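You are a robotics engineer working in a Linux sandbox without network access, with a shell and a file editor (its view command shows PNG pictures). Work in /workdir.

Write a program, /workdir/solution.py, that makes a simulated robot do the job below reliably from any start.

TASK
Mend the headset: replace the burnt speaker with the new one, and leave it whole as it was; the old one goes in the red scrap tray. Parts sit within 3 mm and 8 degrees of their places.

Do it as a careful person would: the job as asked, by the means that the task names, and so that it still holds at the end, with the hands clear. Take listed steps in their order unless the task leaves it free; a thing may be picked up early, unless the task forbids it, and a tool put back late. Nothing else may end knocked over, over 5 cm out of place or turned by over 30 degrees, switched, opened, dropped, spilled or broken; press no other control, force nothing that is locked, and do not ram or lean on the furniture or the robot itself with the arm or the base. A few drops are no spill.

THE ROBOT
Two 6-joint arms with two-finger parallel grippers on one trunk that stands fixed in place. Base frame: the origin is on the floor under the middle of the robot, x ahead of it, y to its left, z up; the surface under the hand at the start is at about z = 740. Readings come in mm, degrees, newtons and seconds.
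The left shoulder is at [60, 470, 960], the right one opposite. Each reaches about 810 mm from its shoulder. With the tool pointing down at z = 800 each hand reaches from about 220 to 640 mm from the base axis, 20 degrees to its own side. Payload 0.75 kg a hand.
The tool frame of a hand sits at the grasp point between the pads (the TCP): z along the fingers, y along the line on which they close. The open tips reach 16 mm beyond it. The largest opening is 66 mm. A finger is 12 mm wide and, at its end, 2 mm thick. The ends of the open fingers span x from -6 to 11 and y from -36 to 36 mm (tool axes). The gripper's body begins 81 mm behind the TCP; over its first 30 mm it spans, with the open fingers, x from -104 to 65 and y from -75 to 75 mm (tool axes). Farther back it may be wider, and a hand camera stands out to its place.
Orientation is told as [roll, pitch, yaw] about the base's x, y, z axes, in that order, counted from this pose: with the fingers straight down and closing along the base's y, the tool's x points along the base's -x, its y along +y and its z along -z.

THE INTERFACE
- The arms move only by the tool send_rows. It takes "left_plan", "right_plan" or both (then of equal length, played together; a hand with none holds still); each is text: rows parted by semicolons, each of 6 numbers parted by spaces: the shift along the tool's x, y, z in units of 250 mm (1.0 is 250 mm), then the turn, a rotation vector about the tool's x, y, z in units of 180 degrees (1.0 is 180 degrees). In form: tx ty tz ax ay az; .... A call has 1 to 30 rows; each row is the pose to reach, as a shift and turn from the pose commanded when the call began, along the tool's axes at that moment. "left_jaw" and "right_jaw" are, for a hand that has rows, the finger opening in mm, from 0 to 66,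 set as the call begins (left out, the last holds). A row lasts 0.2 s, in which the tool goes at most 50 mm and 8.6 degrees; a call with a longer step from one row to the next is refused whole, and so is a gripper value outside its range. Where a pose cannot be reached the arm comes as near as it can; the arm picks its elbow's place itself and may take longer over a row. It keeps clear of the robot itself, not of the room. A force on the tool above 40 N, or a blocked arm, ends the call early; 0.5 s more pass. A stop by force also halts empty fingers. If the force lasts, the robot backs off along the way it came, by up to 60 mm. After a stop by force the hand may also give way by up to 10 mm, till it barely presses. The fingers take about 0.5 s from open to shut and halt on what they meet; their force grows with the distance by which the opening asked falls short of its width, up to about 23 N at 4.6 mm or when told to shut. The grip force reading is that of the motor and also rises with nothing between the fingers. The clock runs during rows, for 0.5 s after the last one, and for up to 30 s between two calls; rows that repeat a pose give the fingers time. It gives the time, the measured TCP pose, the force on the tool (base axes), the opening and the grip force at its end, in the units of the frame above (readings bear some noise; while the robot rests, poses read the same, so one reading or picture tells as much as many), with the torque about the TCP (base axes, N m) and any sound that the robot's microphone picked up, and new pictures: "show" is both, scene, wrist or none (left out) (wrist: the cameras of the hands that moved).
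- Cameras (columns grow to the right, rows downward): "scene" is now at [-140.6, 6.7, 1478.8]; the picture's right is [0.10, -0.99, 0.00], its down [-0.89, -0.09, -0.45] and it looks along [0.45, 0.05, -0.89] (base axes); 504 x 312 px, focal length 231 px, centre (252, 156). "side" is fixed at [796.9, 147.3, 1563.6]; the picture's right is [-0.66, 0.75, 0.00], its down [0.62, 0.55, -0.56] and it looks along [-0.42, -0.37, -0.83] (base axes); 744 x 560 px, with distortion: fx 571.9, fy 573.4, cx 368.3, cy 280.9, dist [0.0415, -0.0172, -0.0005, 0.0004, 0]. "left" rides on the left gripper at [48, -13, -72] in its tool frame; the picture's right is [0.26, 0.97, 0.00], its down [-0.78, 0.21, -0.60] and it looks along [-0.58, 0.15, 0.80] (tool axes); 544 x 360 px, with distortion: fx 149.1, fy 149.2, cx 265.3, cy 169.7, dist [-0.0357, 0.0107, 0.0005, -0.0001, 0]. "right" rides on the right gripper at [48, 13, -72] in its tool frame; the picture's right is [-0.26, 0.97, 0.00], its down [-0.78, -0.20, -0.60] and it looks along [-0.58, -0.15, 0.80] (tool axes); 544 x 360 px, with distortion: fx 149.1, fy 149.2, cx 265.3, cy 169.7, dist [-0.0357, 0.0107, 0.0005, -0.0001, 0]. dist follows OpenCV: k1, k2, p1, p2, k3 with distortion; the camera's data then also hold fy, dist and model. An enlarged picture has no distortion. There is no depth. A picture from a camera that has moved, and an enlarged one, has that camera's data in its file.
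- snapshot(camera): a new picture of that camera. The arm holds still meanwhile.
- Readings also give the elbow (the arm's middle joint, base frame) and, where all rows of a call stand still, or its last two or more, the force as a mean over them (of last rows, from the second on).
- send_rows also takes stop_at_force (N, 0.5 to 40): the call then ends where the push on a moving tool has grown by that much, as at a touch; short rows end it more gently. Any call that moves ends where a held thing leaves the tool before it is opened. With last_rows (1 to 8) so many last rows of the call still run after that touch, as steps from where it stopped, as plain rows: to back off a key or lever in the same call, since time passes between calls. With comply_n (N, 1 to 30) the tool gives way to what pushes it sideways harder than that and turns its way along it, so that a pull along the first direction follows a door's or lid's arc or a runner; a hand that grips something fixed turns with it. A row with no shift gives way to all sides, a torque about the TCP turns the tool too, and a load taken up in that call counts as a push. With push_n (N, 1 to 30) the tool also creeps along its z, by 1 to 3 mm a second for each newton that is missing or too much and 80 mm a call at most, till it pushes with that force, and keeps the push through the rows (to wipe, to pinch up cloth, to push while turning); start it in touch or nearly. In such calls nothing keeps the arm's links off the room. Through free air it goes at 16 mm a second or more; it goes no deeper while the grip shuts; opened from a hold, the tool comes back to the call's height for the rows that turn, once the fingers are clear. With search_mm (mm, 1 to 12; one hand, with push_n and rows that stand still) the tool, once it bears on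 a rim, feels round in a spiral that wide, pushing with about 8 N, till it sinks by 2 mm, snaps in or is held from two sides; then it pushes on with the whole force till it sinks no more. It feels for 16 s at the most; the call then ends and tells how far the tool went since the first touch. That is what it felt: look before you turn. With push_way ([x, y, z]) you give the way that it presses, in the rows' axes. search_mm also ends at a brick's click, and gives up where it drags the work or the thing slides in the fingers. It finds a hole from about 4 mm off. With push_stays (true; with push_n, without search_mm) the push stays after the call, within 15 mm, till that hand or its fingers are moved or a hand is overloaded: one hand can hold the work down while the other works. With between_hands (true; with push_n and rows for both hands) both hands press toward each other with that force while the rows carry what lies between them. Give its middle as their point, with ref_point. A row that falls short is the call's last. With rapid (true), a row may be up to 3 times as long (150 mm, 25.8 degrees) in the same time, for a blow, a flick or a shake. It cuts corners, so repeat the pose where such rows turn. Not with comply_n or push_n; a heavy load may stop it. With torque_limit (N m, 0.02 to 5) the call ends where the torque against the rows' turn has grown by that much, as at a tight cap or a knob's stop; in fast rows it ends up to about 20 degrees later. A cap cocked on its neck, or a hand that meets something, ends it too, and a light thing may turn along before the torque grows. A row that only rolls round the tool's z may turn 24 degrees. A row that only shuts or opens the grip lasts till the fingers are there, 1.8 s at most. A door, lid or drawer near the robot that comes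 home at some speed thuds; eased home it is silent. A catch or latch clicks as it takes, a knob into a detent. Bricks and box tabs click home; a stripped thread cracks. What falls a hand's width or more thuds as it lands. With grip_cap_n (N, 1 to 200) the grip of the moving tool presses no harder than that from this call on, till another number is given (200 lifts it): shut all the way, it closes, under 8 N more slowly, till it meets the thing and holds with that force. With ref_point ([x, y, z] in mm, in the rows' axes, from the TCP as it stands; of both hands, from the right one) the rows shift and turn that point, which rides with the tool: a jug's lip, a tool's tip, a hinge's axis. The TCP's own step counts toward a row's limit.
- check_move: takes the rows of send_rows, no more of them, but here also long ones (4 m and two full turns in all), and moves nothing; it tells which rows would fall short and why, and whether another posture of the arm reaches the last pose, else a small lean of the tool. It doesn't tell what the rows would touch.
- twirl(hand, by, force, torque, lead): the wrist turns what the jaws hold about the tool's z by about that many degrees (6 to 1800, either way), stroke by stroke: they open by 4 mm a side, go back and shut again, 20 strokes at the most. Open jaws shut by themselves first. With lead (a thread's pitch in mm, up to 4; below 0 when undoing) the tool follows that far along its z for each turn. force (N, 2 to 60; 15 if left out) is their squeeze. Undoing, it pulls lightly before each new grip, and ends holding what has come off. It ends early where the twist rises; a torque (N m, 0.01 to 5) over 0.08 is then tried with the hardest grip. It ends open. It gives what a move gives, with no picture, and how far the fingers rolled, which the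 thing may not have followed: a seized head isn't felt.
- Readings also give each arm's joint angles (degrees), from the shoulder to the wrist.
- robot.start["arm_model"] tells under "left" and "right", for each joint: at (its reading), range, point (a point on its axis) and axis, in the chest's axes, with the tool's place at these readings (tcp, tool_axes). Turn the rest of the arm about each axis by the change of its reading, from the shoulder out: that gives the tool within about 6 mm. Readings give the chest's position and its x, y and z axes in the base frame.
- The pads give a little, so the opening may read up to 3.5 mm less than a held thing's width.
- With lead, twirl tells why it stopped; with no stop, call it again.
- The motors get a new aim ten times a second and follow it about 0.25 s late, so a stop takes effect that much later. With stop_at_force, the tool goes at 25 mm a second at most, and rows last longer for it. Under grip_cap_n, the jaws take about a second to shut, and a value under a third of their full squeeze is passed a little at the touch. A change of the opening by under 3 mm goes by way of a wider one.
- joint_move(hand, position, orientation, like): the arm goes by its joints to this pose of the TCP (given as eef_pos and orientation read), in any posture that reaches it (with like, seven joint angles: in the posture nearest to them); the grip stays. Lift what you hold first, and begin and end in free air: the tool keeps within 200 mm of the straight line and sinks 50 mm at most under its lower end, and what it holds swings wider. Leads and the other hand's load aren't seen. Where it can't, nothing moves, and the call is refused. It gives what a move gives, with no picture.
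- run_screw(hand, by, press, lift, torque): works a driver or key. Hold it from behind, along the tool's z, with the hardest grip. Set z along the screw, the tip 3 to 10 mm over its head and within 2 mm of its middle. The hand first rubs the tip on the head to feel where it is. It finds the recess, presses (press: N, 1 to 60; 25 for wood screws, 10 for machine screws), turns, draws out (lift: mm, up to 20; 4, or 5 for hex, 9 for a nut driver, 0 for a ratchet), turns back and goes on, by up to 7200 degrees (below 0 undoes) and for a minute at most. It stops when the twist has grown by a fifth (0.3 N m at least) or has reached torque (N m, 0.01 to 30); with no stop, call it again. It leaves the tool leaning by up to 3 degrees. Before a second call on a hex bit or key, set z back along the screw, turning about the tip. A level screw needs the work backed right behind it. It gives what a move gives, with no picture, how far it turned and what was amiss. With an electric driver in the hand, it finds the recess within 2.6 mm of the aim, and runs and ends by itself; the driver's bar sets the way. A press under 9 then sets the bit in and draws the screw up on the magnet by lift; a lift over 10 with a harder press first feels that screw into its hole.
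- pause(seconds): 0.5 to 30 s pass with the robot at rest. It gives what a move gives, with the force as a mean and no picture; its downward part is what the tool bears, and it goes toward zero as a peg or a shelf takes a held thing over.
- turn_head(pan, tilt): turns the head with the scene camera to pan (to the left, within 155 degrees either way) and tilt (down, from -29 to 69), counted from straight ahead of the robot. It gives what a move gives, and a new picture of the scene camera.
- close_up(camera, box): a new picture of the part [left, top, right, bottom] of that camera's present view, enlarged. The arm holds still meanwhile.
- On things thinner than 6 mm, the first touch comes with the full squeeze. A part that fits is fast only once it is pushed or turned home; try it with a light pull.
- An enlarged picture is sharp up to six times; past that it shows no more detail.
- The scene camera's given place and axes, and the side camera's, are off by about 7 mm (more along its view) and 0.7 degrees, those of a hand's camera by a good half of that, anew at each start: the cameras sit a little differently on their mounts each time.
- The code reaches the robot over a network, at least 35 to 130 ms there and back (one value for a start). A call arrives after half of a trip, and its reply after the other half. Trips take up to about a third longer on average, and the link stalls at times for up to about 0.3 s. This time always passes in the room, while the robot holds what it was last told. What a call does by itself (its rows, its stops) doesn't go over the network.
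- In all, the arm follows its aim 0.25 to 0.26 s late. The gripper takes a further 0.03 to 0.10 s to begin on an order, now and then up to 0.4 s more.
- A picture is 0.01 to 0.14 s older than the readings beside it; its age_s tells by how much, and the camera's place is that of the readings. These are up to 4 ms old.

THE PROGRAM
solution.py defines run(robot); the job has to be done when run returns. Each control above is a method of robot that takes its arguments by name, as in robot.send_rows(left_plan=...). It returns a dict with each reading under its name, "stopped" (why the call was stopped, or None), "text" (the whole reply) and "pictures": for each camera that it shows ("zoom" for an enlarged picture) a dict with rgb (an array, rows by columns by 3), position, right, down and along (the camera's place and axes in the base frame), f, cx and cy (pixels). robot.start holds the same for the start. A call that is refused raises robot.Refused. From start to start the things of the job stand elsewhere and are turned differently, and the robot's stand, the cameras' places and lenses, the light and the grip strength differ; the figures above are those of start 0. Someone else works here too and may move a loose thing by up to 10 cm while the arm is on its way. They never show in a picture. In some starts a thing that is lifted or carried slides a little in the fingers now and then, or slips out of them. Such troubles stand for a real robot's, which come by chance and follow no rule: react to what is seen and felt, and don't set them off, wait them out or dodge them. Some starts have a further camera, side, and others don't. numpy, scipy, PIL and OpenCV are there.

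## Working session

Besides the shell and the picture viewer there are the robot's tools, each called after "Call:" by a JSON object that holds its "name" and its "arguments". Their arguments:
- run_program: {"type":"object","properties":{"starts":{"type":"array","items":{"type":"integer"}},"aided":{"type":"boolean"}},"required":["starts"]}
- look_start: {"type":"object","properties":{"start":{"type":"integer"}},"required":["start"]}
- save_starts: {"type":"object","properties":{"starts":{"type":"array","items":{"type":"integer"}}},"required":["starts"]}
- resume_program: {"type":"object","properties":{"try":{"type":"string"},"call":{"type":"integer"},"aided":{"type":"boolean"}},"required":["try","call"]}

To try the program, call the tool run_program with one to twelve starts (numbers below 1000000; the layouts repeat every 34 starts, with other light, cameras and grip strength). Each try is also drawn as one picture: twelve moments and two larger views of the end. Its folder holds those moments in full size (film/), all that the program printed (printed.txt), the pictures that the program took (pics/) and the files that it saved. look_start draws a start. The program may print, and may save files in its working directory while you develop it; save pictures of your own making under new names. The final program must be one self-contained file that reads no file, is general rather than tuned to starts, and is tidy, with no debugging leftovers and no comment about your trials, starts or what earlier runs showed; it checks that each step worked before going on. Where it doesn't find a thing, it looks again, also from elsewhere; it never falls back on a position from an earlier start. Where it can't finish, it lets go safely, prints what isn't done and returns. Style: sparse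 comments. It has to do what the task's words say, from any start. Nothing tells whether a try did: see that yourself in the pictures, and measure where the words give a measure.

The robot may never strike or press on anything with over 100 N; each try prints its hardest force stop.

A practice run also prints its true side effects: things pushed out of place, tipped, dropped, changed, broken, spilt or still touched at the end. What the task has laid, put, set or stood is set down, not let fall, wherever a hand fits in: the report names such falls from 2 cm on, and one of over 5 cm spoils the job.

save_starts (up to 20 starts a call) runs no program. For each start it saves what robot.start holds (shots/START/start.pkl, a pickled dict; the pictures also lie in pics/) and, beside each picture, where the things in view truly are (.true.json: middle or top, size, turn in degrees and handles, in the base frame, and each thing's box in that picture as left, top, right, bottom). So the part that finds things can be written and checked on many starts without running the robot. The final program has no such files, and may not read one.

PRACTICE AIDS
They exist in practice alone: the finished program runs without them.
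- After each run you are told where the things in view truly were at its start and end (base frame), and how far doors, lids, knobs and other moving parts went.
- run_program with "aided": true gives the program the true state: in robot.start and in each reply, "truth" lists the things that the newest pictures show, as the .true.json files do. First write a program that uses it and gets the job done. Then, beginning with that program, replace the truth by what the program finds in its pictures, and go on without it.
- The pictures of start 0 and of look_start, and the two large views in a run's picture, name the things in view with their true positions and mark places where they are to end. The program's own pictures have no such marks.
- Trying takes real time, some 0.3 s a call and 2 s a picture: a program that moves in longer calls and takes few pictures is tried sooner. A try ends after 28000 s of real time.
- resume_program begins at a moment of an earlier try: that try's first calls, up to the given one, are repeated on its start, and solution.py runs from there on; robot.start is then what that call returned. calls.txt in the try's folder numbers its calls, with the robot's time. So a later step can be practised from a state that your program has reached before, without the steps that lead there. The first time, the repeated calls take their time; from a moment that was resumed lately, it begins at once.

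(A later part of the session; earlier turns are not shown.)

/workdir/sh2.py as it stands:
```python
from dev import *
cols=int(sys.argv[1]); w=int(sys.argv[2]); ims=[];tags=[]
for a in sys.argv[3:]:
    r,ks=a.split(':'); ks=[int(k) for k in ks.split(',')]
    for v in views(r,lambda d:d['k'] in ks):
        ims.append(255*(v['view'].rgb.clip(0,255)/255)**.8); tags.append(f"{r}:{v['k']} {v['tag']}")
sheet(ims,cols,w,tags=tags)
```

```bash
cd /workdir && sed -n 340,650p src/f_job.py
```

```text
            pose, share = fit(PIN[1:2], view, part.pose, (.6, .6, .4, 1, 1, .1))
        else:
            pose, share = fit(part.shape, view, part.pose, (2, 2, 2, 1.5, 1.5, .1))
        if share > .4:
            part.pose = Pose(pose.p, part.pose.R)
        return share > .4 and (seen or part not in self.pins)

    def pick(self, part, goal):
        """Take the part with a grip that suits its goal, and draw it clear; gives the hand and the goal, turned."""
        def over():
            p, R = compose(part.pose, inverse(grip.held))
            return Pose(vec(p[0], p[1], part.block()[3] + 3.5), R)
        for _ in range(5):
            grip, before = self.plan(part, goal), part.pose
            hand = grip.hand
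            if hand is None or grip.cost > 150:
                raise Trouble('no hand gets at the %s' % part.name)
            self.stand_off(hand, over())
            if abs(hand.gap - part.opening) > 2:
                hand.grip(part.opening)
            self.look(hand)
            if not self.measure(hand, part):
                raise Lost
            if norm(part.pose.p - before.p) < 9 and norm(rotvec(part.pose.R @ before.R.T)) < 7:
                break
        if part in self.pins:
            self.close_in(hand, over, .8, lambda: self.measure(hand, part, NARROW))
        else:
            self.close_in(hand, over, 1.2)
        # The pad is held best with the inner finger down on the screen.
        deeper = 3 * (part is self.pad and norm((part.pose.p - self.cup.p)[:2]) < 10)
        if self.lower(hand, compose(part.pose, inverse(grip.held)).p[2] - deeper) > 2.5 + deeper:
            raise Lost
        hand.grip(0, 25 if part.snaps else 15, 7)
        if not part.width - 4 < hand.gap < part.width + 3:
            raise Lost
        self.holding, loose = part, part.where == 'loose'
        self.held = compose(inverse(hand.pose()), part.pose)
        if part.snaps and norm(part.pose.p - self.seat(part).p) < 7:
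            p, R = hand.pose()
            if not self.work(hand, Pose(p + 20 * UP, R), 1, 20):
                hand.go(p + UP, R, straight=True)
                raise Lost
            heights = [5]
        else:
            heights = [8] if loose else [4, 9, 15]
        part.where = 'hand'
        self.rise(hand, heights)
        return hand, Pose(goal.p, level(goal.R)[0] @ rot([0, 0, level(before.R)[1] + grip.turn]))

    def release(self, hand, part):
        self.holding = None
        hand.grip(part.opening - 3)
        self.rise(hand, [5, part.height / 2 - part.hold + 14])

    def see_held(self, hand, view):
        """Measure how the part sits in the fingers."""
        part, local = self.holding, view.within(hand.pose())
        if part in self.pins:
            # A pin stays midway between the fingers, but it slides and swivels there.
            local.free = np.ones_like(local.free)
            for hull in FINGER:
                local.cover(on_finger(hull, np.sign(local.p[1]), hand.gap), 1)
            p, R = shifted(self.held, PIN_GRIP * UP)
            x = unit(np.cross((0, 1, 0), R[:, 2]))
            grip = Pose(p * (1, 0, 1), np.c_[x, (0, 1, 0), np.cross(x, (0, 1, 0))])
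            local = local.within(grip)
            held, share = fit(HELD_PIN, local, HERE, (.5, .25, 1.2, 1, 7, .1), grain=(.5, 1, .6, 90, 2, 90))
            if share < .85:
                other = fit(HELD_PIN, local, HERE, (2.5, .25, 3, 1, 14, .1), grain=(.8, 1, .8, 90, 3.5, 90))
                held, share = other if other[1] > share + .1 else (held, share)
            held = shifted(compose(grip, held), -PIN_GRIP * UP)
            held = Pose(held.p, swing(R[:, 2], held.R[:, 2]) @ R)
        else:
            turn = 1.5 if part is self.plate else .1
            held, share = fit(part.shape, local, self.held, (1.5, 1, 1.5, 2, 3, turn))
            if share < (.55 if part is self.pad else .75):
                held, share = max((held, share), fit(part.shape, local, self.held, (4, 2, 4, 4, 10, 3 * turn)),
                                  key=lambda result: result[1])
        if share > .4:
            self.held = held
        self.check_hold(hand)

    def aim(self, hand, goal):
        """The pose of the hand that puts the held part on the goal, upright as far as the arm can."""
        part = self.holding
        R = goal.R if part is self.plate else swing(part.pose.R[:, 2], goal.R[:, 2]) @ part.pose.R
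        foot = UP * part.height / 2
        for share in (1, .7, .4, 0):
            turned = rot(share * rotvec(R @ part.pose.R.T)) @ part.pose.R
            pose = compose(Pose(goal.p + (turned - R) @ foot, turned), inverse(self.held))
            if hand.solve(pose.p + (STAND_OFF + part.depth) * hand.slant(*pose), pose.R) is not None:
                break
        return pose

    def set_down(self, hand, goal):
        part = self.holding
        self.travel(hand, compose(Pose(goal.p + 20 * UP, goal.R), inverse(self.held)))
        self.look(hand)
        self.see_held(hand, hand.zoom(part.rim(margin=8)))
        p, R = self.aim(hand, goal)
        hand.heard = ''
        for height in (17, 10):
            hand.go(p + height * hand.slant(p, R), R)
        hand.glide(p + 5 * UP - hand.pose().p)
        self.lower(hand, p[2] - 7)
        part.pose, part.where = Pose(part.pose.p, goal.R), 'loose'
        self.release(hand, part)
        if not self.measure(hand, part):
            raise Lost

    def insert(self, hand, goal, where):
        """Put the held part into the cup or the rack, and let go; tells whether it snapped in."""
        part, is_pin = self.holding, self.holding in self.pins
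        goal_of, see = (self.slot, self.see_rack) if where == 'rack' else (self.seat, self.see_cup)
        catch = part.snaps and where == 'cup'
        clear = UP * (part.depth + 3)

        def judge(doubt=NARROW):
            """See the part and its goal in one picture."""
            self.check_hold(hand)
            around = part.rim(goal_of(part), 21 if is_pin else max(48 - part.radius, 4))
            view = hand.zoom(np.r_[part.rim(margin=4), around])
            self.see_held(hand, view)
            see(view, doubt, [(part.shape, part.pose)])
            return view

        def over():
            p, R = self.aim(hand, goal_of(part))
            return Pose(p + clear, R)

        self.stand_off(hand, compose(Pose(goal.p + clear, goal.R), inverse(self.held)))
        for attempt in range(7 if is_pin else 3):
            if attempt:
                self.rise(hand, [part.depth, part.depth + STAND_OFF])
                # A picture tells the distance from the camera least well, so later tries aim short or long.
                clear[:2] = unit(hand.pose().R[:2, 0]) * (attempt // 2 * .5 * (-1) ** attempt)
            self.look(hand)
            judge(WIDE)
            self.close_in(hand, over, .6 if is_pin else .9, judge)
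            home = Pose(vec(*hand.pose(hand.landed).p[:2], (over().p - clear)[2]), hand.pose().R)
            self.lower(hand, home.p[2] - 1.5, 3)
            if 'snap' in hand.heard or part is self.pad:
                break
            judge()
            off = shifted(part.pose, -UP * part.height / 3).p - shifted(goal_of(part), -UP * part.height / 3).p
            if off[2] < (part.depth - 2 if catch else 4 if is_pin else 2.5) and norm(off[:2]) < 2.5:
                if catch:
                    self.work(hand, Pose(home.p - 4 * UP, home.R), -1, 12)
                break
        else:
            if is_pin:
                raise Trouble('the pin does not go into the %s' % where)
        part.where, part.pose = where, goal_of(part)
        self.release(hand, part)
        return 'snap' in hand.heard

    def press(self, hand, part):
        """Press a part home with the fingertips."""
        R = hand.pose().R
        p = shifted(self.seat(part), UP * part.height / 2).p - R @ vec(4.5 * np.sign(-R[2, 0]), 0, 0)
        over = Pose(p + 9 * UP, R)
        self.stand_off(hand, over)
        hand.grip({self.pad: 66, self.screen: 30}.get(part, 0))
        self.close_in(hand, lambda: over, .8)
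        self.lower(hand, p[2])
        self.work(hand, Pose(p - 4 * UP, R), -1, 24)
        self.rise(hand, [6, 18])
        hand.grip(part.opening)
        return 'snap' in hand.heard

    def seated(self, hand, part):
        """Whether a close picture shows the part in its place; if not, it counts as loose."""
        view = hand.zoom(part.rim(margin=26 if part in self.pins else max(48 - part.radius, 12)))
        part.where = 'loose'
        shape = PIN[:2] if part in self.pins else PAD_ON_CUP if part is self.pad else part.shape
        part.pose, share = fit(shape, view, part.pose, (1.5, 1.5, 2.5, 4, 4, 3 if part is self.plate else .1))
        if part is not self.pad:
            self.see_cup(view, 2 * NARROW, [(shape, part.pose)])
        p, R = compose(inverse(self.seat(part)), part.pose)
        if (share > .4 and norm(p[:2]) < 2.2 and p[2] < 2.5 and angle_between(R[:, 2], UP) < 3 + 4 * part.snaps
                and (part is not self.plate or abs(wrap(level(R)[1], 90)) < 1.8)):
            part.where = 'cup'
        return part.where == 'cup'

    # ------------------------------------------------------------ the steps

    def carry(self, part, goal_of, finish):
        """Take a part and finish with it, finding it again wherever it gets lost."""
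        for _ in range(7):
            try:
                if finish(*self.pick(part, goal_of())):
                    return
            except Lost:
                self.holding = None
                hand = next(hand for hand in self.hands if hand.out)
                if hand.gap < part.opening - 4:
                    hand.grip(part.opening)
                p, R = hand.pose()
                hand.go(vec(p[0], p[1], max(p[2], 835)), R, straight=True)
                hand.grip(66)
                if part.where in ('cup', 'rack'):
                    part.pose = self.seat(part) if part.where == 'cup' else self.slot(part)
                    self.look(hand)
                else:
                    self.locate(part, hand)
        raise Trouble('the %s does not stay in the fingers or in its place' % part.name)

    def parking(self, part):
        """A free place on the board that one hand reaches well from where the part is."""
        spots = grid((BOARD_SIZE / 2 - part.radius - 8) // 10 * 10, (10, 10)) + BOARD_MIDDLE[:2]
        blocks = np.r_[self.blocks(part), [(0, 0, 50, 0), (*LABEL[:2], 25, 0), (*RACK[:2] - (0, 40), 40, 0),
                                           (*RACK[:2] + (0, 40), 40, 0), (*self.tray[:2], 62, 0)]]
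        room = (np.linalg.norm(spots[:, None] - blocks[:, :2], axis=-1) - blocks[:, 2]).min(1) - part.radius
        far = [[(np.linalg.norm(P - hand.shoulder()[:2], axis=-1) - 530).clip(0) / 30 for P in (part.pose.p[:2], spots)]
               for hand in self.hands]
        cost = np.min([a ** 2 + b ** 2 for a, b in far], 0) + np.linalg.norm(spots, axis=1) / 60
        best = spots[(cost + ((24 - room).clip(0) / 3) ** 2).argmin()]
        return Pose(vec(*best, BOARD_Z + part.height / 2), rot([0, 0, level(part.pose.R)[1]]))

    def lay_aside(self, part):
        def finish(hand, goal):
            self.set_down(hand, goal)
            return True
        self.carry(part, lambda: self.parking(part), finish)

    def rack_pins(self):
        costs = np.zeros((4, 4))
        for k, pin in enumerate(self.pins):
            blocks = self.blocks(pin)
            here = efforts(self.hands, pin, pin.pose, blocks)
            for hole in range(4):
                self.slots[pin] = hole
                there = efforts(self.hands, pin, self.slot(pin), blocks)
                costs[k, hole] = (here.min(-1) + there.min(-1)).min()
        order = min(itertools.permutations(range(4)), key=lambda holes: (costs[range(4), holes] ** 2).sum())
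        self.slots = dict(zip(self.pins, order))
        for pin in self.pins:
            def finish(hand, goal):
                self.insert(hand, goal, 'rack')
                if not self.measure(hand, pin):
                    pin.where = 'loose'
                    raise Lost
                return True
            self.carry(pin, lambda: self.slot(pin), finish)

    def scrap(self, part):
        def goal_of():
            return Pose(self.tray + UP * part.height / 2, np.eye(3))

        def finish(hand, goal):
            for _ in range(3):
                self.travel(hand, compose(Pose(goal_of().p + 35 * UP, goal.R), inverse(self.held)))
                tray, _ = find_tray(self.look(hand), self.tray[:2], (130, 130))
                if tray is None:
                    raise Trouble('the scrap tray is gone')
                moved_by, self.tray = norm(tray - self.tray), tray
                if moved_by < 12:
                    break
            self.set_down(hand, Pose(goal_of().p, goal.R))
            return norm((part.pose.p - self.tray)[:2]) < 28
        self.carry(part, goal_of, finish)

    def put_back(self, part):
        def finish(hand, goal):
            snapped = self.insert(hand, goal, 'cup') or part.snaps and self.press(hand, part)
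            if snapped:
                return True
            return self.seated(hand, part)
        self.carry(part, lambda: self.seat(part), finish)

    def steps(self):
        yield 'find the headset, the tray and the new speaker', self.survey
        for part in (self.pad, self.screen):
            yield 'take off the ' + part.name, lambda part=part: self.lay_aside(part)
        yield 'pull the pins', self.rack_pins
        for part in (self.plate, self.gasket):
            yield 'take off the ' + part.name, lambda part=part: self.lay_aside(part)
        yield 'put the burnt speaker in the tray', lambda: self.scrap(self.old)
        for part in (self.new, self.gasket, self.plate, *self.pins, self.screen, self.pad):
            yield 'fit the ' + part.name, lambda part=part: self.put_back(part)

    def let_go(self):
        hand = next((hand for hand in self.hands if hand.out), None)
        try:
            if self.holding:
                self.rise(hand, [10])
                self.set_down(hand, self.parking(self.holding))
        except (Lost, Trouble):
            hand.grip(60)
        self.withdraw()


def run(robot):
    job = Job(robot)
    steps = list(job.steps())
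    try:
        while steps:
            steps[0][1]()
            steps.pop(0)
    except Trouble as trouble:
        print('Stopped: %s. Not done: %s.' % (trouble, '; '.join(name for name, _ in steps)))
    job.let_go()
```

```bash
cd /workdir && cat devrun.py ev.sh ls.sh stub.py
```

```text
"""Instrumented run of src/* (logs to dev.txt, views to views.pkl)."""
from dev import *
import cv2,time,traceback,functools
STATE=dict(job=None,C=None,depth=0,n=0,t=0)
def truth(reply):
    if 'truth' in reply and STATE['C'] is not None:
        STATE['T']=[(t['name'],np.array(t['centre'])-STATE['C'],t.get('tilt'),t.get('yaw')) for t in reply['truth'] if 'centre' in t]
KEY={'ear pad':'ear pad','dust screen':'screen','pin':'pin','plate':'plate','gasket':'gasket','burnt speaker':'burnt','new speaker':'new speaker'}
def tstr(part):
    c=[t for t in STATE.get('T',()) if KEY[part.name] in t[0]]
    if not c: return ''
    t=min(c,key=lambda t:S.norm(t[1]-part.pose.p)); return ' TRUE %s t%s y%s'%(F(t[1],0),t[2],t[3])
def L(*a): log('%6.1f'%STATE['t']+' '*STATE['depth'],*a)
class Robot:
    def __init__(s,r): s.r=r; s.Refused=r.Refused; s.start=r.start
    def __getattr__(s,n):
        f=getattr(s.r,n)
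        def g(**k):
            STATE['n']+=1
            try: r=f(**k)
            except s.Refused as e: L('REFUSED',n,e); raise
            STATE['t']=r.get('time',STATE['t'])
            if n in('snapshot','close_up','turn_head'): truth(r)
            extra=' | '.join(l for l in r['text'].split('\n') if l.startswith('heard'))
            if r.get('stopped') or extra: L('!!',r.get('stopped') or '',extra)
            return r
        return g
def store(tag,view,h=None):
    v=S.copy.copy(view); v.rgb=cv2.imencode('.jpg',np.round(v.rgb/v.gain).clip(0,255).astype(np.uint8),[1,95,cv2.IMWRITE_JPEG_SAMPLING_FACTOR,cv2.IMWRITE_JPEG_SAMPLING_FACTOR_444])[1]
    v.free=np.packbits(v.free>.5,axis=1); v.packed=True; v.blurred={}
    d=dict(tag=tag,view=v,truth=STATE.get('T'),fits=[],time=STATE['t'])
    if h is not None: d.update(pose=h.pose(),q=h.q.copy(),gap=h.gap,side=h.side,error=h.error.copy(),mount=h.mount)
    flush(); STATE['pending']=d; STATE['k']=STATE.get('k',-1)+1; STATE['view']=view
def flush():
    d=STATE.pop('pending',None)
    if d:
        with open('views.pkl','ab') as f: pickle.dump(d,f)
def wrapm(cls,name,after=None,before=None):
    f=getattr(cls,name)
    @functools.wraps(f)
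    def g(self,*a,**k):
        if before: before(self,*a,**k); STATE['depth']+=1
        try: r=f(self,*a,**k)
        except Exception as e:
            if before: L('raised',type(e).__name__,e)
            raise
        finally:
            if before: STATE['depth']-=1
        if after: after(self,r,*a,**k)
        return r
    setattr(cls,name,g)
def shape_name(sh):
    for n in('PAD','PAD_ON_CUP','SCREEN','GASKET','SPEAKER','PIN','HELD_PIN','PLATE','CUP','RACK_TOP'):
        full=getattr(S,n)
        for i,pc in enumerate(full):
            if pc is sh[0]: return n+('' if len(sh)==len(full) else '[%d:%d]'%(i,i+len(sh)))
    return 'RACK_TOP'
def instrument():
    H,J=S.Hand,S.Job
    wrapm(H,'go',lambda h,r,p,R,force=None,straight=False:L(h.side[0],'go',F(p),'miss',F(r),'' if force is None else 'f%.1f'%force,'F%s'%F(h.reply[h.side+'_contact_force'],0) if force else ''))
    dr=H.drive; go=H.go
    def drive(h,c):
        q0,c0,t0=h.q.copy(),h.command.copy(),STATE['t']; dr(h,c)
        with open('moves.pkl','ab') as f: pickle.dump(dict(side=h.side,q0=q0,c0=c0,c=c,q=h.q.copy(),t0=t0,t=STATE['t'],go=STATE.get('go'),sag=h.sag,J=h.chain(h.q)[2],F=h.reply[h.side+'_contact_force'],gap=h.gap),f)
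    def go2(h,p,R,force=None,straight=False):
        STATE['go']=(h.solve(p,R),force,straight); return go(h,p,R,force,straight)
    H.drive=drive; H.go=go2
    gl=H.glide
    def glide(h,step):
        p=h.pose(h.landed).p; STATE['go']=(h.q,'glide',0); gl(h,step); L(h.side[0],'glide',F(step),'miss',F(h.pose().p-p-step),'at',F(h.pose().p))
    H.glide=glide
    wrapm(J,'hole_filled',lambda j,r,*a:L('hole filled',r))
    wrapm(H,'grip',lambda h,r,gap,*a:L('grip',gap,'->',h.gap))
    wrapm(H,'calibrate',lambda h,r:L('calib',r,F(h.mount[0])))
    def lk(h,v): store('look',v,h); L('look #%d'%STATE['k'],'%.2f'%h.agree,'jump',F(h.pose().p-STATE['p0']))
    f=H.look
    def look(h,*a): STATE['p0']=h.pose().p; v=f(h,*a); lk(h,v); return v
    H.look=look
    wrapm(H,'zoom',lambda h,v,P:(store('zoom',v,h),L('zoom #%d'%STATE['k'],'call',STATE['n'])))
    wrapm(J,'head_zoom',lambda j,v,P:(store('head',v),L('headzoom #%d'%STATE['k'])))
    fit=S.fit; search=S.search
    def fit2(shape,view,pose,doubt,front=(),**k):
        r=fit(shape,view,pose,doubt,front,**k)
        if not STATE.get('quiet'):
            v=STATE['view']; T=S.compose(S.Pose(v.p,v.R),S.inverse(S.Pose(view.p,view.R))); P=S.compose(T,r[0])
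            L('  fit',shape_name(shape),PS(P),'d',F(r[0].p-pose.p),'q%.2f'%r[1])
            if 'pending' in STATE: STATE['pending']['fits'].append((shape_name(shape),P,r[1],S.compose(T,pose)))
        return r
    def search2(*a):
        STATE['quiet']=1; r=search(*a); STATE['quiet']=0; L('  search',' '.join('%s%.2f'%(F(p.p,0),q) for p,q in sorted(r,key=lambda r:-r[1])[:4])); return r
    S.fit=fit2; S.search=search2
    ft=S.find_tray
    def ft2(*a):
        r=ft(*a); L('  tray',r[0] is not None and F(r[0]),'%.2f'%r[1],[F(t[1],0) for t in STATE.get('T',()) if 'tray' in t[0]]); return r
    S.find_tray=ft2
    def planned(j,g,part,goal):
        if g.hand:
            p,R=S.compose(part.pose,S.inverse(g.held)); L('plan',g.hand.side,'cost %.1f yaw %.0f lean %.0f turn %.0f'%(g.cost,S.bearing(-R[:,0]),np.degrees(np.arcsin(-R[2,0])),g.turn),'off',F(p-part.pose.p),'goal',F(goal.p))
    wrapm(J,'plan',planned)
    for n in('pick','locate','press'): wrapm(J,n,before=lambda j,*a,n=n:L(n.upper(),[x.name for x in a if isinstance(x,S.Part)]))
    wrapm(J,'let_go',before=lambda j:L('LET GO'))
    wrapm(J,'carry',before=lambda j,p,*a:L('=== CARRY',p.name,'call',STATE['n']))
    for n in('set_down','insert','close_in'): wrapm(J,n,before=lambda j,*a,n=n:L(n.upper()))
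    wrapm(J,'work',lambda j,r,*a:L('work ->',r),lambda j,h,pose,way,lim:L('work',way,lim))
    wrapm(J,'lower',lambda j,r,*a:L('lowered, short %.1f'%r))
    wrapm(J,'measure',lambda j,r,h,p,*a:L('measure',r,PS(p.pose)+tstr(p)))
    wrapm(J,'see_held',lambda j,r,h,v:L('held',F(j.held.p),PS(j.holding.pose)+tstr(j.holding)))
    wrapm(J,'seated',lambda j,r,h,p:L('SEATED',r,PS(p.pose)+tstr(p),'cup',PS(j.cup)))
def main(robot,body=None):
    for t in robot.start.get('truth',()):
        if t['name']=='black ear pad' and STATE['C'] is None: STATE['C']=np.array(t['centre'])*[1,1,0]
    instrument(); t0=time.time()
    try: (body or S.run)(Robot(robot))
    except Exception: log(traceback.format_exc()); print(traceback.format_exc()[-600:])
    flush(); log('END real %.0f s, calls %d'%(time.time()-t0,STATE['n']))
#!/bin/bash
# ev.sh RUN : events only
for d in runs/$1*; do echo "## $d"; grep -n -E "CARRY|!!|raised|SEATED False|PRESS|LOCATE|REFUSED|END" $d/dev.txt | sed -E 's/ +/ /g; s/stopped \((left|right) hand\)//; s/; the commanded.*//; s/=== CARRY/\n/; s/ call [0-9]+//; s/heard: //; s/^([0-9]+): ?([0-9]+)\.[0-9]/\1@\2/' | cut -c1-70 | tr '\n' '|' | sed -E 's/\|[0-9]+@[0-9]+ \|/\n/g; s/\[|\]//g'; echo; done
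#!/bin/bash
# ls.sh RUN from to [grep -v pattern]
sed -n "$2,$3p" runs/$1*/dev.txt | grep -v -E "${4:-ZZZ}" | sed -E 's/ +/ /g; s/ call [0-9]+//; s/ d \[[^]]*\]//' | cut -c1-125
import sys; sys.path.insert(0,'/workdir')
import devrun
def run(robot): devrun.main(robot)
```

```bash
cd /workdir && ./ls.sh 044_start8 800 880 "glide|zoom #" | cut -c1-118
```

```text
 448.7 === CARRY burnt speaker
 448.7 PICK ['burnt speaker']
 448.7 plan right cost 0.2 yaw 50 lean 5 turn 0 off [-0.0 -0.0 1.4] goal [68.0 -262.0 762.0]
 450.4 l go [27.4 91.2 850.0] miss [0.4 -1.0 1.9] 
 452.2 l go [-77.3 464.0 930.0] miss [1.0 -0.1 6.0] 
 454.5 r go [-3.3 6.6 860.0] miss [-1.6 -0.2 0.1] 
 454.5 look #101 0.85 jump [0.2 -1.1 -0.9]
 455.9 r go [-3.3 6.6 804.2] miss [-0.4 -0.2 0.0] 
 457.5 grip 51 -> 50.6
 457.5 look #102 0.60 jump [-0.2 -1.3 0.3]
 457.5 fit CUP [-1.5 -0.6 773.5] t[0.9 0.7] y-0.6 q0.54
 457.5 fit SPEAKER [-0.9 -0.0 772.9] t[1.4 -0.4] y-0.6 q0.87
 457.5 measure True [-0.9 -0.0 772.9] t[0.9 0.7] y-0.6 TRUE [1 1 770] t1 y-91.0
 457.5 CLOSE_IN
 460.4 r go [-2.4 2.7 794.8] miss [-0.3 0.3 0.5] 
 464.6 lowered, short 0.3
 467.6 grip 0 -> 38.7
 469.2 r go [-0.9 -1.1 777.9] miss [-0.1 0.5 -0.6] 
 470.0 r go [-0.9 -1.1 782.9] miss [-0.1 0.6 0.7] 
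 470.8 r go [-0.9 -1.1 788.9] miss [-0.6 -0.0 -0.6] 
 471.7 r go [-1.5 -1.1 816.2] miss [0.1 0.8 -0.2] 
 472.9 r go [59.5 -129.6 816.2] miss [3.1 -1.7 2.2] 
 474.1 r go [68.1 -263.1 816.2] miss [2.5 -0.4 3.7] 
 475.0 r go [68.1 -263.1 798.0] miss [0.9 0.4 1.4] 
 475.0 look #104 0.99 jump [-1.2 -0.3 -1.3]
 475.0 tray [64.0 -260.0 755.0] 0.56 ['[64 -258 760]']
 475.0 SET_DOWN
 476.3 r go [64.1 -261.1 783.0] miss [1.3 -0.6 0.8] 
 476.3 look #105 0.80 jump [-0.7 -0.7 -0.5]
 476.3 fit SPEAKER [66.0 -260.5 781.7] t[0.2 -1.4] y-0.5 q0.89
 476.3 held [-2.2 0.0 1.7] [66.0 -260.5 781.7] t[0.2 -1.4] y-0.5 TRUE [66 -260 780] t1 y-90.0
 477.6 r go [64.6 -256.1 780.6] miss [0.8 0.7 0.5] 
 478.5 r go [63.7 -258.4 773.6] miss [0.6 1.1 0.1] 
 481.7 lowered, short 8.4
 483.4 grip 48 -> 47.8
 485.0 r go [62.3 -263.1 764.9] miss [1.0 0.5 2.9] 
 485.9 r go [62.3 -263.1 779.7] miss [0.9 0.9 2.6] 
 485.9 fit SPEAKER [64.4 -261.4 764.0] t[0.2 -0.7] y-0.8 q0.98
 485.9 fit SPEAKER [64.4 -261.4 763.9] t[0.2 -0.7] y-0.8 q0.96
 485.9 measure False [65.1 -260.7 763.4] t[0.0 0.0] y-0.8 TRUE [65 -261 762] t0 y-91.0
 485.9 raised Lost 
 487.1 r go [62.8 -263.0 835.0] miss [0.8 0.2 2.9] 
 488.8 grip 66 -> 65.9
 488.8 LOCATE ['burnt speaker']
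 488.8 look #108 1.00 jump [-0.7 -1.0 1.1]
 488.8 fit SPEAKER [63.9 -261.4 765.2] t[0.1 -0.7] y-0.8 q0.94
 488.8 PICK ['burnt speaker']
 488.8 plan right cost 0.0 yaw 30 lean 5 turn 0 off [-0.0 -0.0 1.4] goal [64.0 -260.0 762.0]
 490.6 r go [66.2 -254.7 795.9] miss [0.0 0.1 0.7] 
 492.4 grip 51 -> 50.9
 492.4 look #110 0.60 jump [-0.8 -0.7 -0.5]
 492.4 fit SPEAKER [63.8 -260.8 764.7] t[0.0 -0.7] y-0.8 q0.93
 492.4 measure True [63.8 -260.8 764.7] t[0.0 -0.7] y-0.8 TRUE [65 -261 762] t0 y-91.0
 492.4 CLOSE_IN
 494.6 r go [65.0 -257.2 786.5] miss [-0.6 1.0 0.1] 
 498.8 lowered, short -0.1
 501.4 grip 0 -> 38.7
 503.0 r go [63.6 -262.3 773.5] miss [2.4 1.9 3.4] 
 503.9 r go [63.9 -261.5 797.8] miss [0.6 0.9 1.9] 
 503.9 look #112 0.58 jump [-0.3 -0.5 -0.2]
 503.9 tray [66.0 -260.0 755.0] 0.54 ['[65 -258 760]']
 503.9 SET_DOWN
```

```bash
cd /workdir && python3 sh2.py 3 480 044_start8:107,109,111 && ./ls.sh 044_start8 930 1010 "glide|zoom #" | cut -c1-118
```

```text
 536.5 held [-0.4 0.2 0.1] [-3.6 2.5 802.5] t[0.1 0.7] y-0.3 TRUE [-2 4 801] t1 y32.0
 536.5 fit CUP [-0.8 -0.8 772.8] t[1.1 0.7] y-0.8 q0.59
 536.5 CLOSE_IN
 538.1 r go [-3.6 3.4 802.9] miss [-1.1 -1.0 -4.4] 
 538.9 r go [-2.3 1.3 793.9] miss [-0.3 -0.5 0.2] 
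 538.9 fit SPEAKER [-3.2 0.3 794.4] t[0.6 1.0] y-0.2 q0.86
 538.9 held [-0.3 0.2 -0.1] [-3.2 0.3 794.4] t[0.6 1.0] y-0.2 TRUE [-2 2 792] t2 y32.0
 538.9 fit CUP [-0.5 -0.7 772.7] t[1.0 0.5] y-0.7 q0.54
 541.0 fit SPEAKER [-0.7 -2.7 781.3] t[0.3 1.2] y-0.1 q0.89
 541.0 held [-0.3 0.3 -0.2] [-0.7 -2.7 781.3] t[0.3 1.2] y-0.1 TRUE [1 -1 779] t2 y32.0
 541.0 fit CUP [-0.3 -0.9 772.4] t[0.7 0.6] y-0.7 q0.53
 545.4 lowered, short 1.1
 545.4 fit SPEAKER [-0.0 -0.8 772.9] t[0.9 0.4] y-0.2 q0.82
 545.4 held [-0.3 0.2 -0.4] [-0.0 -0.8 772.9] t[0.9 0.4] y-0.2 TRUE [1 1 770] t2 y32.0
 545.4 fit CUP [-0.5 -0.7 772.3] t[0.6 0.7] y-0.9 q0.57
 547.4 grip 48 -> 47.4
 549.1 r go [1.3 0.5 777.3] miss [-0.5 -0.7 -3.4] 
 550.0 r go [1.3 0.5 792.1] miss [-1.1 -0.6 -3.8] 
 550.0 fit SPEAKER [-0.1 -0.3 772.6] t[0.6 -0.5] y-0.8 q0.86
 550.0 fit CUP [-0.7 -0.4 773.3] t[0.5 1.1] y-0.9 q0.58
 550.0 SEATED True [-0.1 -0.3 772.6] t[0.6 -0.5] y-0.8 TRUE [1 1 770] t1 y32.0 cup [-0.7 -0.4 773.3] t[0.5 1.1] y-0.9
 550.0 === CARRY gasket
 550.0 PICK ['gasket']
 550.0 plan left cost 1.5 yaw -50 lean 17 turn -0 off [0.0 -0.0 -0.5] goal [-0.6 -0.4 780.3]
 551.4 r go [-0.2 -1.0 850.0] miss [-0.7 -0.0 -1.9] 
 553.6 r go [-63.2 -395.9 930.0] miss [0.9 0.2 4.1] 
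 555.8 l go [34.5 91.5 860.0] miss [-1.5 -0.7 -0.7] 
 555.8 look #124 0.90 jump [0.7 1.0 0.1]
 557.7 l go [34.5 91.5 784.6] miss [1.2 0.5 1.3] 
 559.1 grip 57 -> 57.5
 559.1 look #125 0.72 jump [-0.9 -1.1 -1.8]
 559.1 fit GASKET [30.0 100.2 764.8] t[-7.0 -13.1] y-0.8 q0.04
 559.1 fit GASKET [27.7 91.8 754.5] t[0.0 0.0] y-0.8 q0.00
 559.1 measure False [27.7 91.8 756.6] t[-0.4 -0.7] y-0.8 TRUE [38 139 754] t0 y-91.0
 559.1 raised Lost 
 561.5 l go [34.5 90.9 835.0] miss [0.1 -0.5 1.8] 
 562.9 grip 66 -> 65.8
 562.9 LOCATE ['gasket']
 562.9 look #127 0.86 jump [0.2 0.1 0.5]
 562.9 fit GASKET [32.2 99.1 756.4] t[-0.6 2.1] y-0.8 q0.05
 562.9 fit GASKET [32.2 99.1 756.4] t[-0.6 2.1] y-0.8 q0.05
 562.9 search [36 138 758]0.78 [-1 7 777]0.43 [-29 3 769]0.25 [-62 49 755]0.23
 562.9 fit GASKET [36.7 138.4 756.6] t[-0.0 -1.3] y-0.8 q0.93
 562.9 PICK ['gasket']
 562.9 plan left cost 1.5 yaw -40 lean 17 turn -0 off [0.0 -0.0 -0.5] goal [-0.6 -0.4 780.3]
 565.8 l go [43.8 138.3 784.9] miss [1.3 0.7 0.2] 
 567.6 grip 57 -> 57.2
 567.6 look #130 0.54 jump [-0.1 -0.3 -0.8]
 567.6 fit GASKET [36.9 138.9 755.9] t[-0.1 -0.8] y-0.8 q0.82
 567.6 fit GASKET [36.9 138.9 755.8] t[-0.1 -0.8] y-0.8 q0.82
 567.6 measure True [36.9 138.9 755.9] t[-0.1 -0.8] y-0.8 TRUE [38 139 754] t0 y-91.0
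 567.6 CLOSE_IN
 570.1 l go [40.8 138.8 774.2] miss [-0.5 0.3 -0.3] 
 573.4 lowered, short -0.7
 576.0 grip 0 -> 44.9
 577.7 l go [34.9 138.0 762.6] miss [-0.9 -0.6 1.5] 
 577.7 INSERT
 578.6 l go [34.0 137.4 795.6] miss [0.9 -0.9 2.3] 
 580.1 l go [3.0 -0.7 806.6] miss [-2.5 -0.4 -2.3] 
 580.9 l go [3.0 -0.7 806.6] miss [0.2 -0.2 -0.2] 
 580.9 look #132 0.49 jump [0.3 0.2 0.6]
```

View /workdir/pics/m1.png

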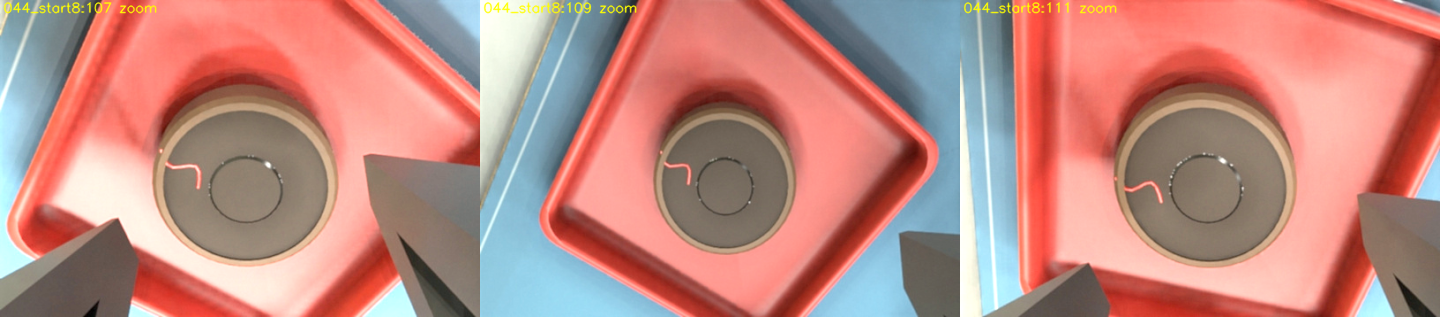

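```bash
cd /workdir && ./ls.sh 044_start8 1010 1215 "zoom #| l go| r go|look|fit (GASKET|CUP|PLATE) .*q0.[0-3]" | awk '!/fit GASKET/' | cut -c1-128 | tail -n 95
```

```text
 624.6 INSERT
 627.5 fit PLATE [-2.6 5.1 812.3] t[0.2 0.8] y-1.0 q0.69
 627.5 fit PLATE [-2.5 5.1 812.3] t[0.3 0.8] y-1.0 q0.68
 627.5 held [0.6 -0.0 -0.1] [-2.6 5.1 812.3] t[0.2 0.8] y-1.0 TRUE [-1 7 811] t1 y-91.0
 627.5 fit CUP [-1.2 -1.0 767.0] t[-1.2 0.6] y-1.7 q0.67
 627.5 CLOSE_IN
 631.2 fit PLATE [-4.1 1.9 796.1] t[-1.3 0.8] y-1.6 q0.71
 631.2 fit PLATE [-4.1 2.0 796.1] t[-1.3 0.7] y-1.6 q0.72
 631.2 held [0.8 0.0 -0.3] [-4.1 2.0 796.1] t[-1.3 0.7] y-1.6 TRUE [-3 4 795] t1 y-91.0
 631.2 fit CUP [-0.8 -1.1 766.2] t[-1.0 0.5] y-1.7 q0.84
 632.6 r glide [2.3 -2.4 -6.2] miss [-0.1 -0.3 -0.2] at [-1.0 0.7 790.4]
 633.5 r glide [0.7 -1.0 -4.8] miss [-0.1 1.0 1.6] at [-0.3 0.7 787.2]
 633.5 fit PLATE [-1.4 -1.0 787.4] t[-1.2 0.7] y-1.7 q0.74
 633.5 fit PLATE [-1.4 -1.0 787.4] t[-1.2 0.7] y-1.7 q0.75
 633.5 held [0.8 0.1 -0.5] [-1.4 -1.0 787.4] t[-1.2 0.7] y-1.7 TRUE [0 1 785] t1 y-92.0
 633.5 fit CUP [-0.6 -1.0 766.1] t[-0.7 0.6] y-1.7 q0.92
 635.9 fit PLATE [-2.6 0.8 795.5] t[0.8 -0.2] y-1.6 q0.68
 635.9 fit PLATE [-2.7 0.8 795.6] t[0.8 -0.2] y-1.6 q0.68
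 635.9 held [0.7 0.1 -0.5] [-2.6 0.8 795.5] t[0.8 -0.2] y-1.6 TRUE [-1 3 794] t1 y-91.0
 635.9 fit CUP [-1.1 -1.5 765.7] t[-0.7 0.6] y-1.7 q0.88
 637.4 r glide [-0.1 -2.4 -6.2] miss [-1.0 -0.0 -0.9] at [-2.3 0.4 789.0]
 638.2 r glide [1.6 -1.3 -4.1] miss [-0.1 1.3 1.8] at [-0.8 0.4 786.7]
 638.2 fit PLATE [-1.9 -1.2 786.8] t[1.0 -0.4] y-1.8 q0.70
 638.2 fit PLATE [-1.9 -1.2 786.8] t[1.0 -0.4] y-1.8 q0.69
 638.2 held [0.7 0.1 -0.4] [-1.9 -1.2 786.8] t[1.0 -0.4] y-1.8 TRUE [-1 1 785] t1 y-91.0
 638.2 fit CUP [-0.7 -1.2 766.0] t[-0.4 0.6] y-1.8 q0.84
 640.7 fit PLATE [-2.5 1.0 795.3] t[-1.2 0.6] y-1.4 q0.72
 640.7 fit PLATE [-2.5 1.0 795.3] t[-1.2 0.6] y-1.3 q0.72
 640.7 held [0.6 -0.0 -0.2] [-2.5 1.0 795.3] t[-1.2 0.6] y-1.4 TRUE [-2 3 794] t1 y-91.0
 640.7 fit CUP [-0.9 -1.5 765.9] t[-0.6 0.8] y-1.8 q0.88
 642.2 r glide [0.5 -2.2 -5.8] miss [0.5 -0.1 0.3] at [-0.6 0.4 790.6]
 643.1 r glide [0.1 -1.3 -5.3] miss [0.2 0.9 1.8] at [-0.3 0.1 787.1]
 643.1 fit PLATE [-1.3 -1.3 787.0] t[-0.9 0.4] y-1.5 q0.74
 643.1 fit PLATE [-1.2 -1.2 786.9] t[-0.9 0.3] y-1.5 q0.73
 643.1 held [0.6 0.0 -0.3] [-1.3 -1.3 787.0] t[-0.9 0.4] y-1.5 TRUE [0 1 785] t1 y-91.0
 643.1 fit CUP [-0.7 -1.1 766.0] t[-0.5 0.9] y-1.8 q0.97
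 644.5 r glide [-0.0 -0.0 -2.8] miss [0.8 0.3 2.4] at [0.5 0.3 786.8]
 645.4 r glide [-0.0 -0.0 -2.7] miss [1.7 -0.4 1.5] at [2.2 -0.0 785.5]
 646.2 r glide [-0.0 -0.0 -2.5] miss [-1.0 -0.9 -4.3] at [1.1 -1.0 778.6]
 647.0 r glide [-0.0 -0.0 -2.8] miss [0.1 0.2 1.2] at [1.2 -0.8 777.0]
 647.8 r glide [-0.0 -0.0 -2.2] miss [0.1 0.1 1.7] at [1.3 -0.7 776.5]
 648.6 r glide [-0.0 -0.0 -2.1] miss [0.2 0.2 2.1] at [1.5 -0.5 776.5]
 648.6 lowered, short 6.2
 648.6 fit PLATE [0.6 -1.7 776.8] t[0.6 0.0] y-1.6 q0.84
 648.6 held [0.5 0.1 -0.8] [0.6 -1.7 776.8] t[0.6 0.0] y-1.6 TRUE [1 0 775] t1 y-91.0
 648.6 fit CUP [-0.5 -1.0 766.3] t[-0.4 1.0] y-1.9 q0.74
 651.6 fit PLATE [-0.1 -2.1 807.9] t[0.7 -0.4] y-1.6 q0.73
 651.6 fit PLATE [-0.0 -2.0 807.7] t[0.7 -0.5] y-1.5 q0.72
 651.6 held [0.4 0.0 -0.6] [-0.1 -2.1 807.9] t[0.7 -0.4] y-1.6 TRUE [1 0 806] t1 y-91.0
 651.6 fit CUP [-1.2 -1.0 765.7] t[-0.3 1.7] y-2.3 q0.94
 651.6 CLOSE_IN
 655.2 fit PLATE [-4.7 1.9 796.1] t[-0.3 1.7] y-2.5 q0.75
 655.2 held [0.5 0.0 -0.7] [-4.7 1.9 796.1] t[-0.3 1.7] y-2.5 TRUE [-3 4 794] t2 y-92.0
 655.2 fit CUP [-1.1 -1.1 765.8] t[-0.7 1.7] y-2.3 q0.86
 656.4 r glide [2.7 -2.6 -6.0] miss [0.4 -0.8 -0.3] at [-0.8 -0.0 789.4]
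 657.2 r glide [0.3 -0.5 -4.7] miss [0.6 0.5 1.8] at [0.0 -0.0 786.5]
 657.2 fit PLATE [-1.1 -1.4 787.1] t[0.1 1.4] y-2.5 q0.75
 657.2 held [0.5 0.1 -0.8] [-1.1 -1.4 787.1] t[0.1 1.4] y-2.5 TRUE [0 0 785] t1 y-92.0
 657.2 fit CUP [-0.9 -1.0 765.9] t[-0.7 1.9] y-2.3 q0.98
 658.5 r glide [-0.0 -0.0 -2.8] miss [2.5 -0.1 1.1] at [2.5 -0.1 784.8]
 659.3 r glide [-0.0 -0.0 -2.5] miss [0.3 0.1 2.3] at [2.9 -0.0 784.6]
 660.1 r glide [-0.0 -0.0 -3.0] miss [-0.7 -0.0 -3.0] at [2.2 -0.1 778.7]
 660.9 r glide [-0.0 -0.0 -2.3] miss [-0.3 -0.2 -0.2] at [1.9 -0.3 776.2]
 661.7 r glide [-0.0 -0.0 -2.2] miss [0.3 0.9 1.7] at [2.3 0.7 775.8]
 662.5 r glide [-0.0 -0.0 -2.0] miss [0.2 0.1 1.6] at [2.5 0.8 775.4]
 663.3 r glide [-0.0 -0.0 -2.9] miss [0.4 0.6 2.7] at [2.9 1.4 775.2]
 663.3 lowered, short 5.5
 663.3 fit PLATE [1.9 -0.4 776.9] t[0.5 -0.0] y-2.7 q0.79
 663.3 held [0.5 0.1 -1.8] [1.9 -0.4 776.9] t[0.5 -0.0] y-2.7 TRUE [3 1 775] t1 y-93.0
 663.3 fit CUP [-0.9 -1.3 765.9] t[-0.8 2.2] y-2.4 q0.72
 666.3 fit PLATE [1.7 -0.9 807.8] t[0.7 -0.4] y-3.0 q0.68
 666.3 fit PLATE [1.7 -0.9 807.8] t[0.7 -0.4] y-3.0 q0.68
 666.3 held [0.4 -0.0 -1.5] [1.7 -0.9 807.8] t[0.7 -0.4] y-3.0 TRUE [3 1 807] t1 y-93.0
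 666.3 fit CUP [-0.8 -0.9 765.1] t[-0.9 2.6] y-2.0 q0.90
 666.3 CLOSE_IN
 669.6 fit PLATE [-2.6 1.3 794.4] t[-1.2 2.7] y-1.8 q0.79
 669.6 held [0.3 -0.1 -1.4] [-2.6 1.3 794.4] t[-1.2 2.7] y-1.8 TRUE [-2 3 793] t3 y-92.0
 669.6 fit CUP [-0.1 -1.2 765.4] t[-1.2 2.8] y-2.0 q0.89
 670.7 r glide [1.6 -2.6 -4.6] miss [-0.3 0.0 1.1] at [-1.0 0.2 789.6]
 671.5 r glide [1.0 -1.3 -6.1] miss [-0.3 0.8 2.3] at [-0.3 -0.3 785.8]
 671.5 fit PLATE [-0.9 -1.6 787.4] t[-1.0 2.5] y-1.9 q0.77
 671.5 held [0.3 -0.1 -1.5] [-0.9 -1.6 787.4] t[-1.0 2.5] y-1.9 TRUE [0 0 786] t3 y-92.0
 671.5 fit CUP [-0.5 -1.2 765.3] t[-1.3 3.0] y-2.0 q0.95
 672.7 r glide [-0.0 -0.0 -2.9] miss [-0.0 0.0 2.5] at [-0.4 -0.3 785.4]
 673.5 r glide [-0.0 -0.0 -2.9] miss [0.2 0.5 2.3] at [-0.1 0.2 784.9]
 673.5 lowered, short 16.5
 673.5 fit PLATE [-1.1 -1.2 786.4] t[0.0 1.0] y-2.4 q0.76
 673.5 held [0.4 -0.0 -1.9] [-1.1 -1.2 786.4] t[0.0 1.0] y-2.4 TRUE [-1 0 785] t1 y-92.0
 673.5 fit CUP [-0.4 -1.0 765.1] t[-1.6 3.1] y-2.1 q0.95
 675.4 grip 59 -> 58.8
 677.9 fit PLATE [0.5 -0.0 776.8] t[0.2 0.1] y-1.5 q0.70
 677.9 fit CUP [-0.8 -1.1 765.3] t[-1.5 3.3] y-2.1 q0.78
 677.9 SEATED False [0.5 -0.0 776.8] t[0.2 0.1] y-1.5 TRUE [2 2 775] t1 y-91.0 cup [-0.8 -1.1 765.3] t[-1.5 3.3] y-2.1
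 677.9 PICK ['plate']
 677.9 plan right cost 1.8 yaw 40 lean 4 turn -1 off [0.0 -0.0 0.2] goal [-0.4 -1.0 771.3]
```

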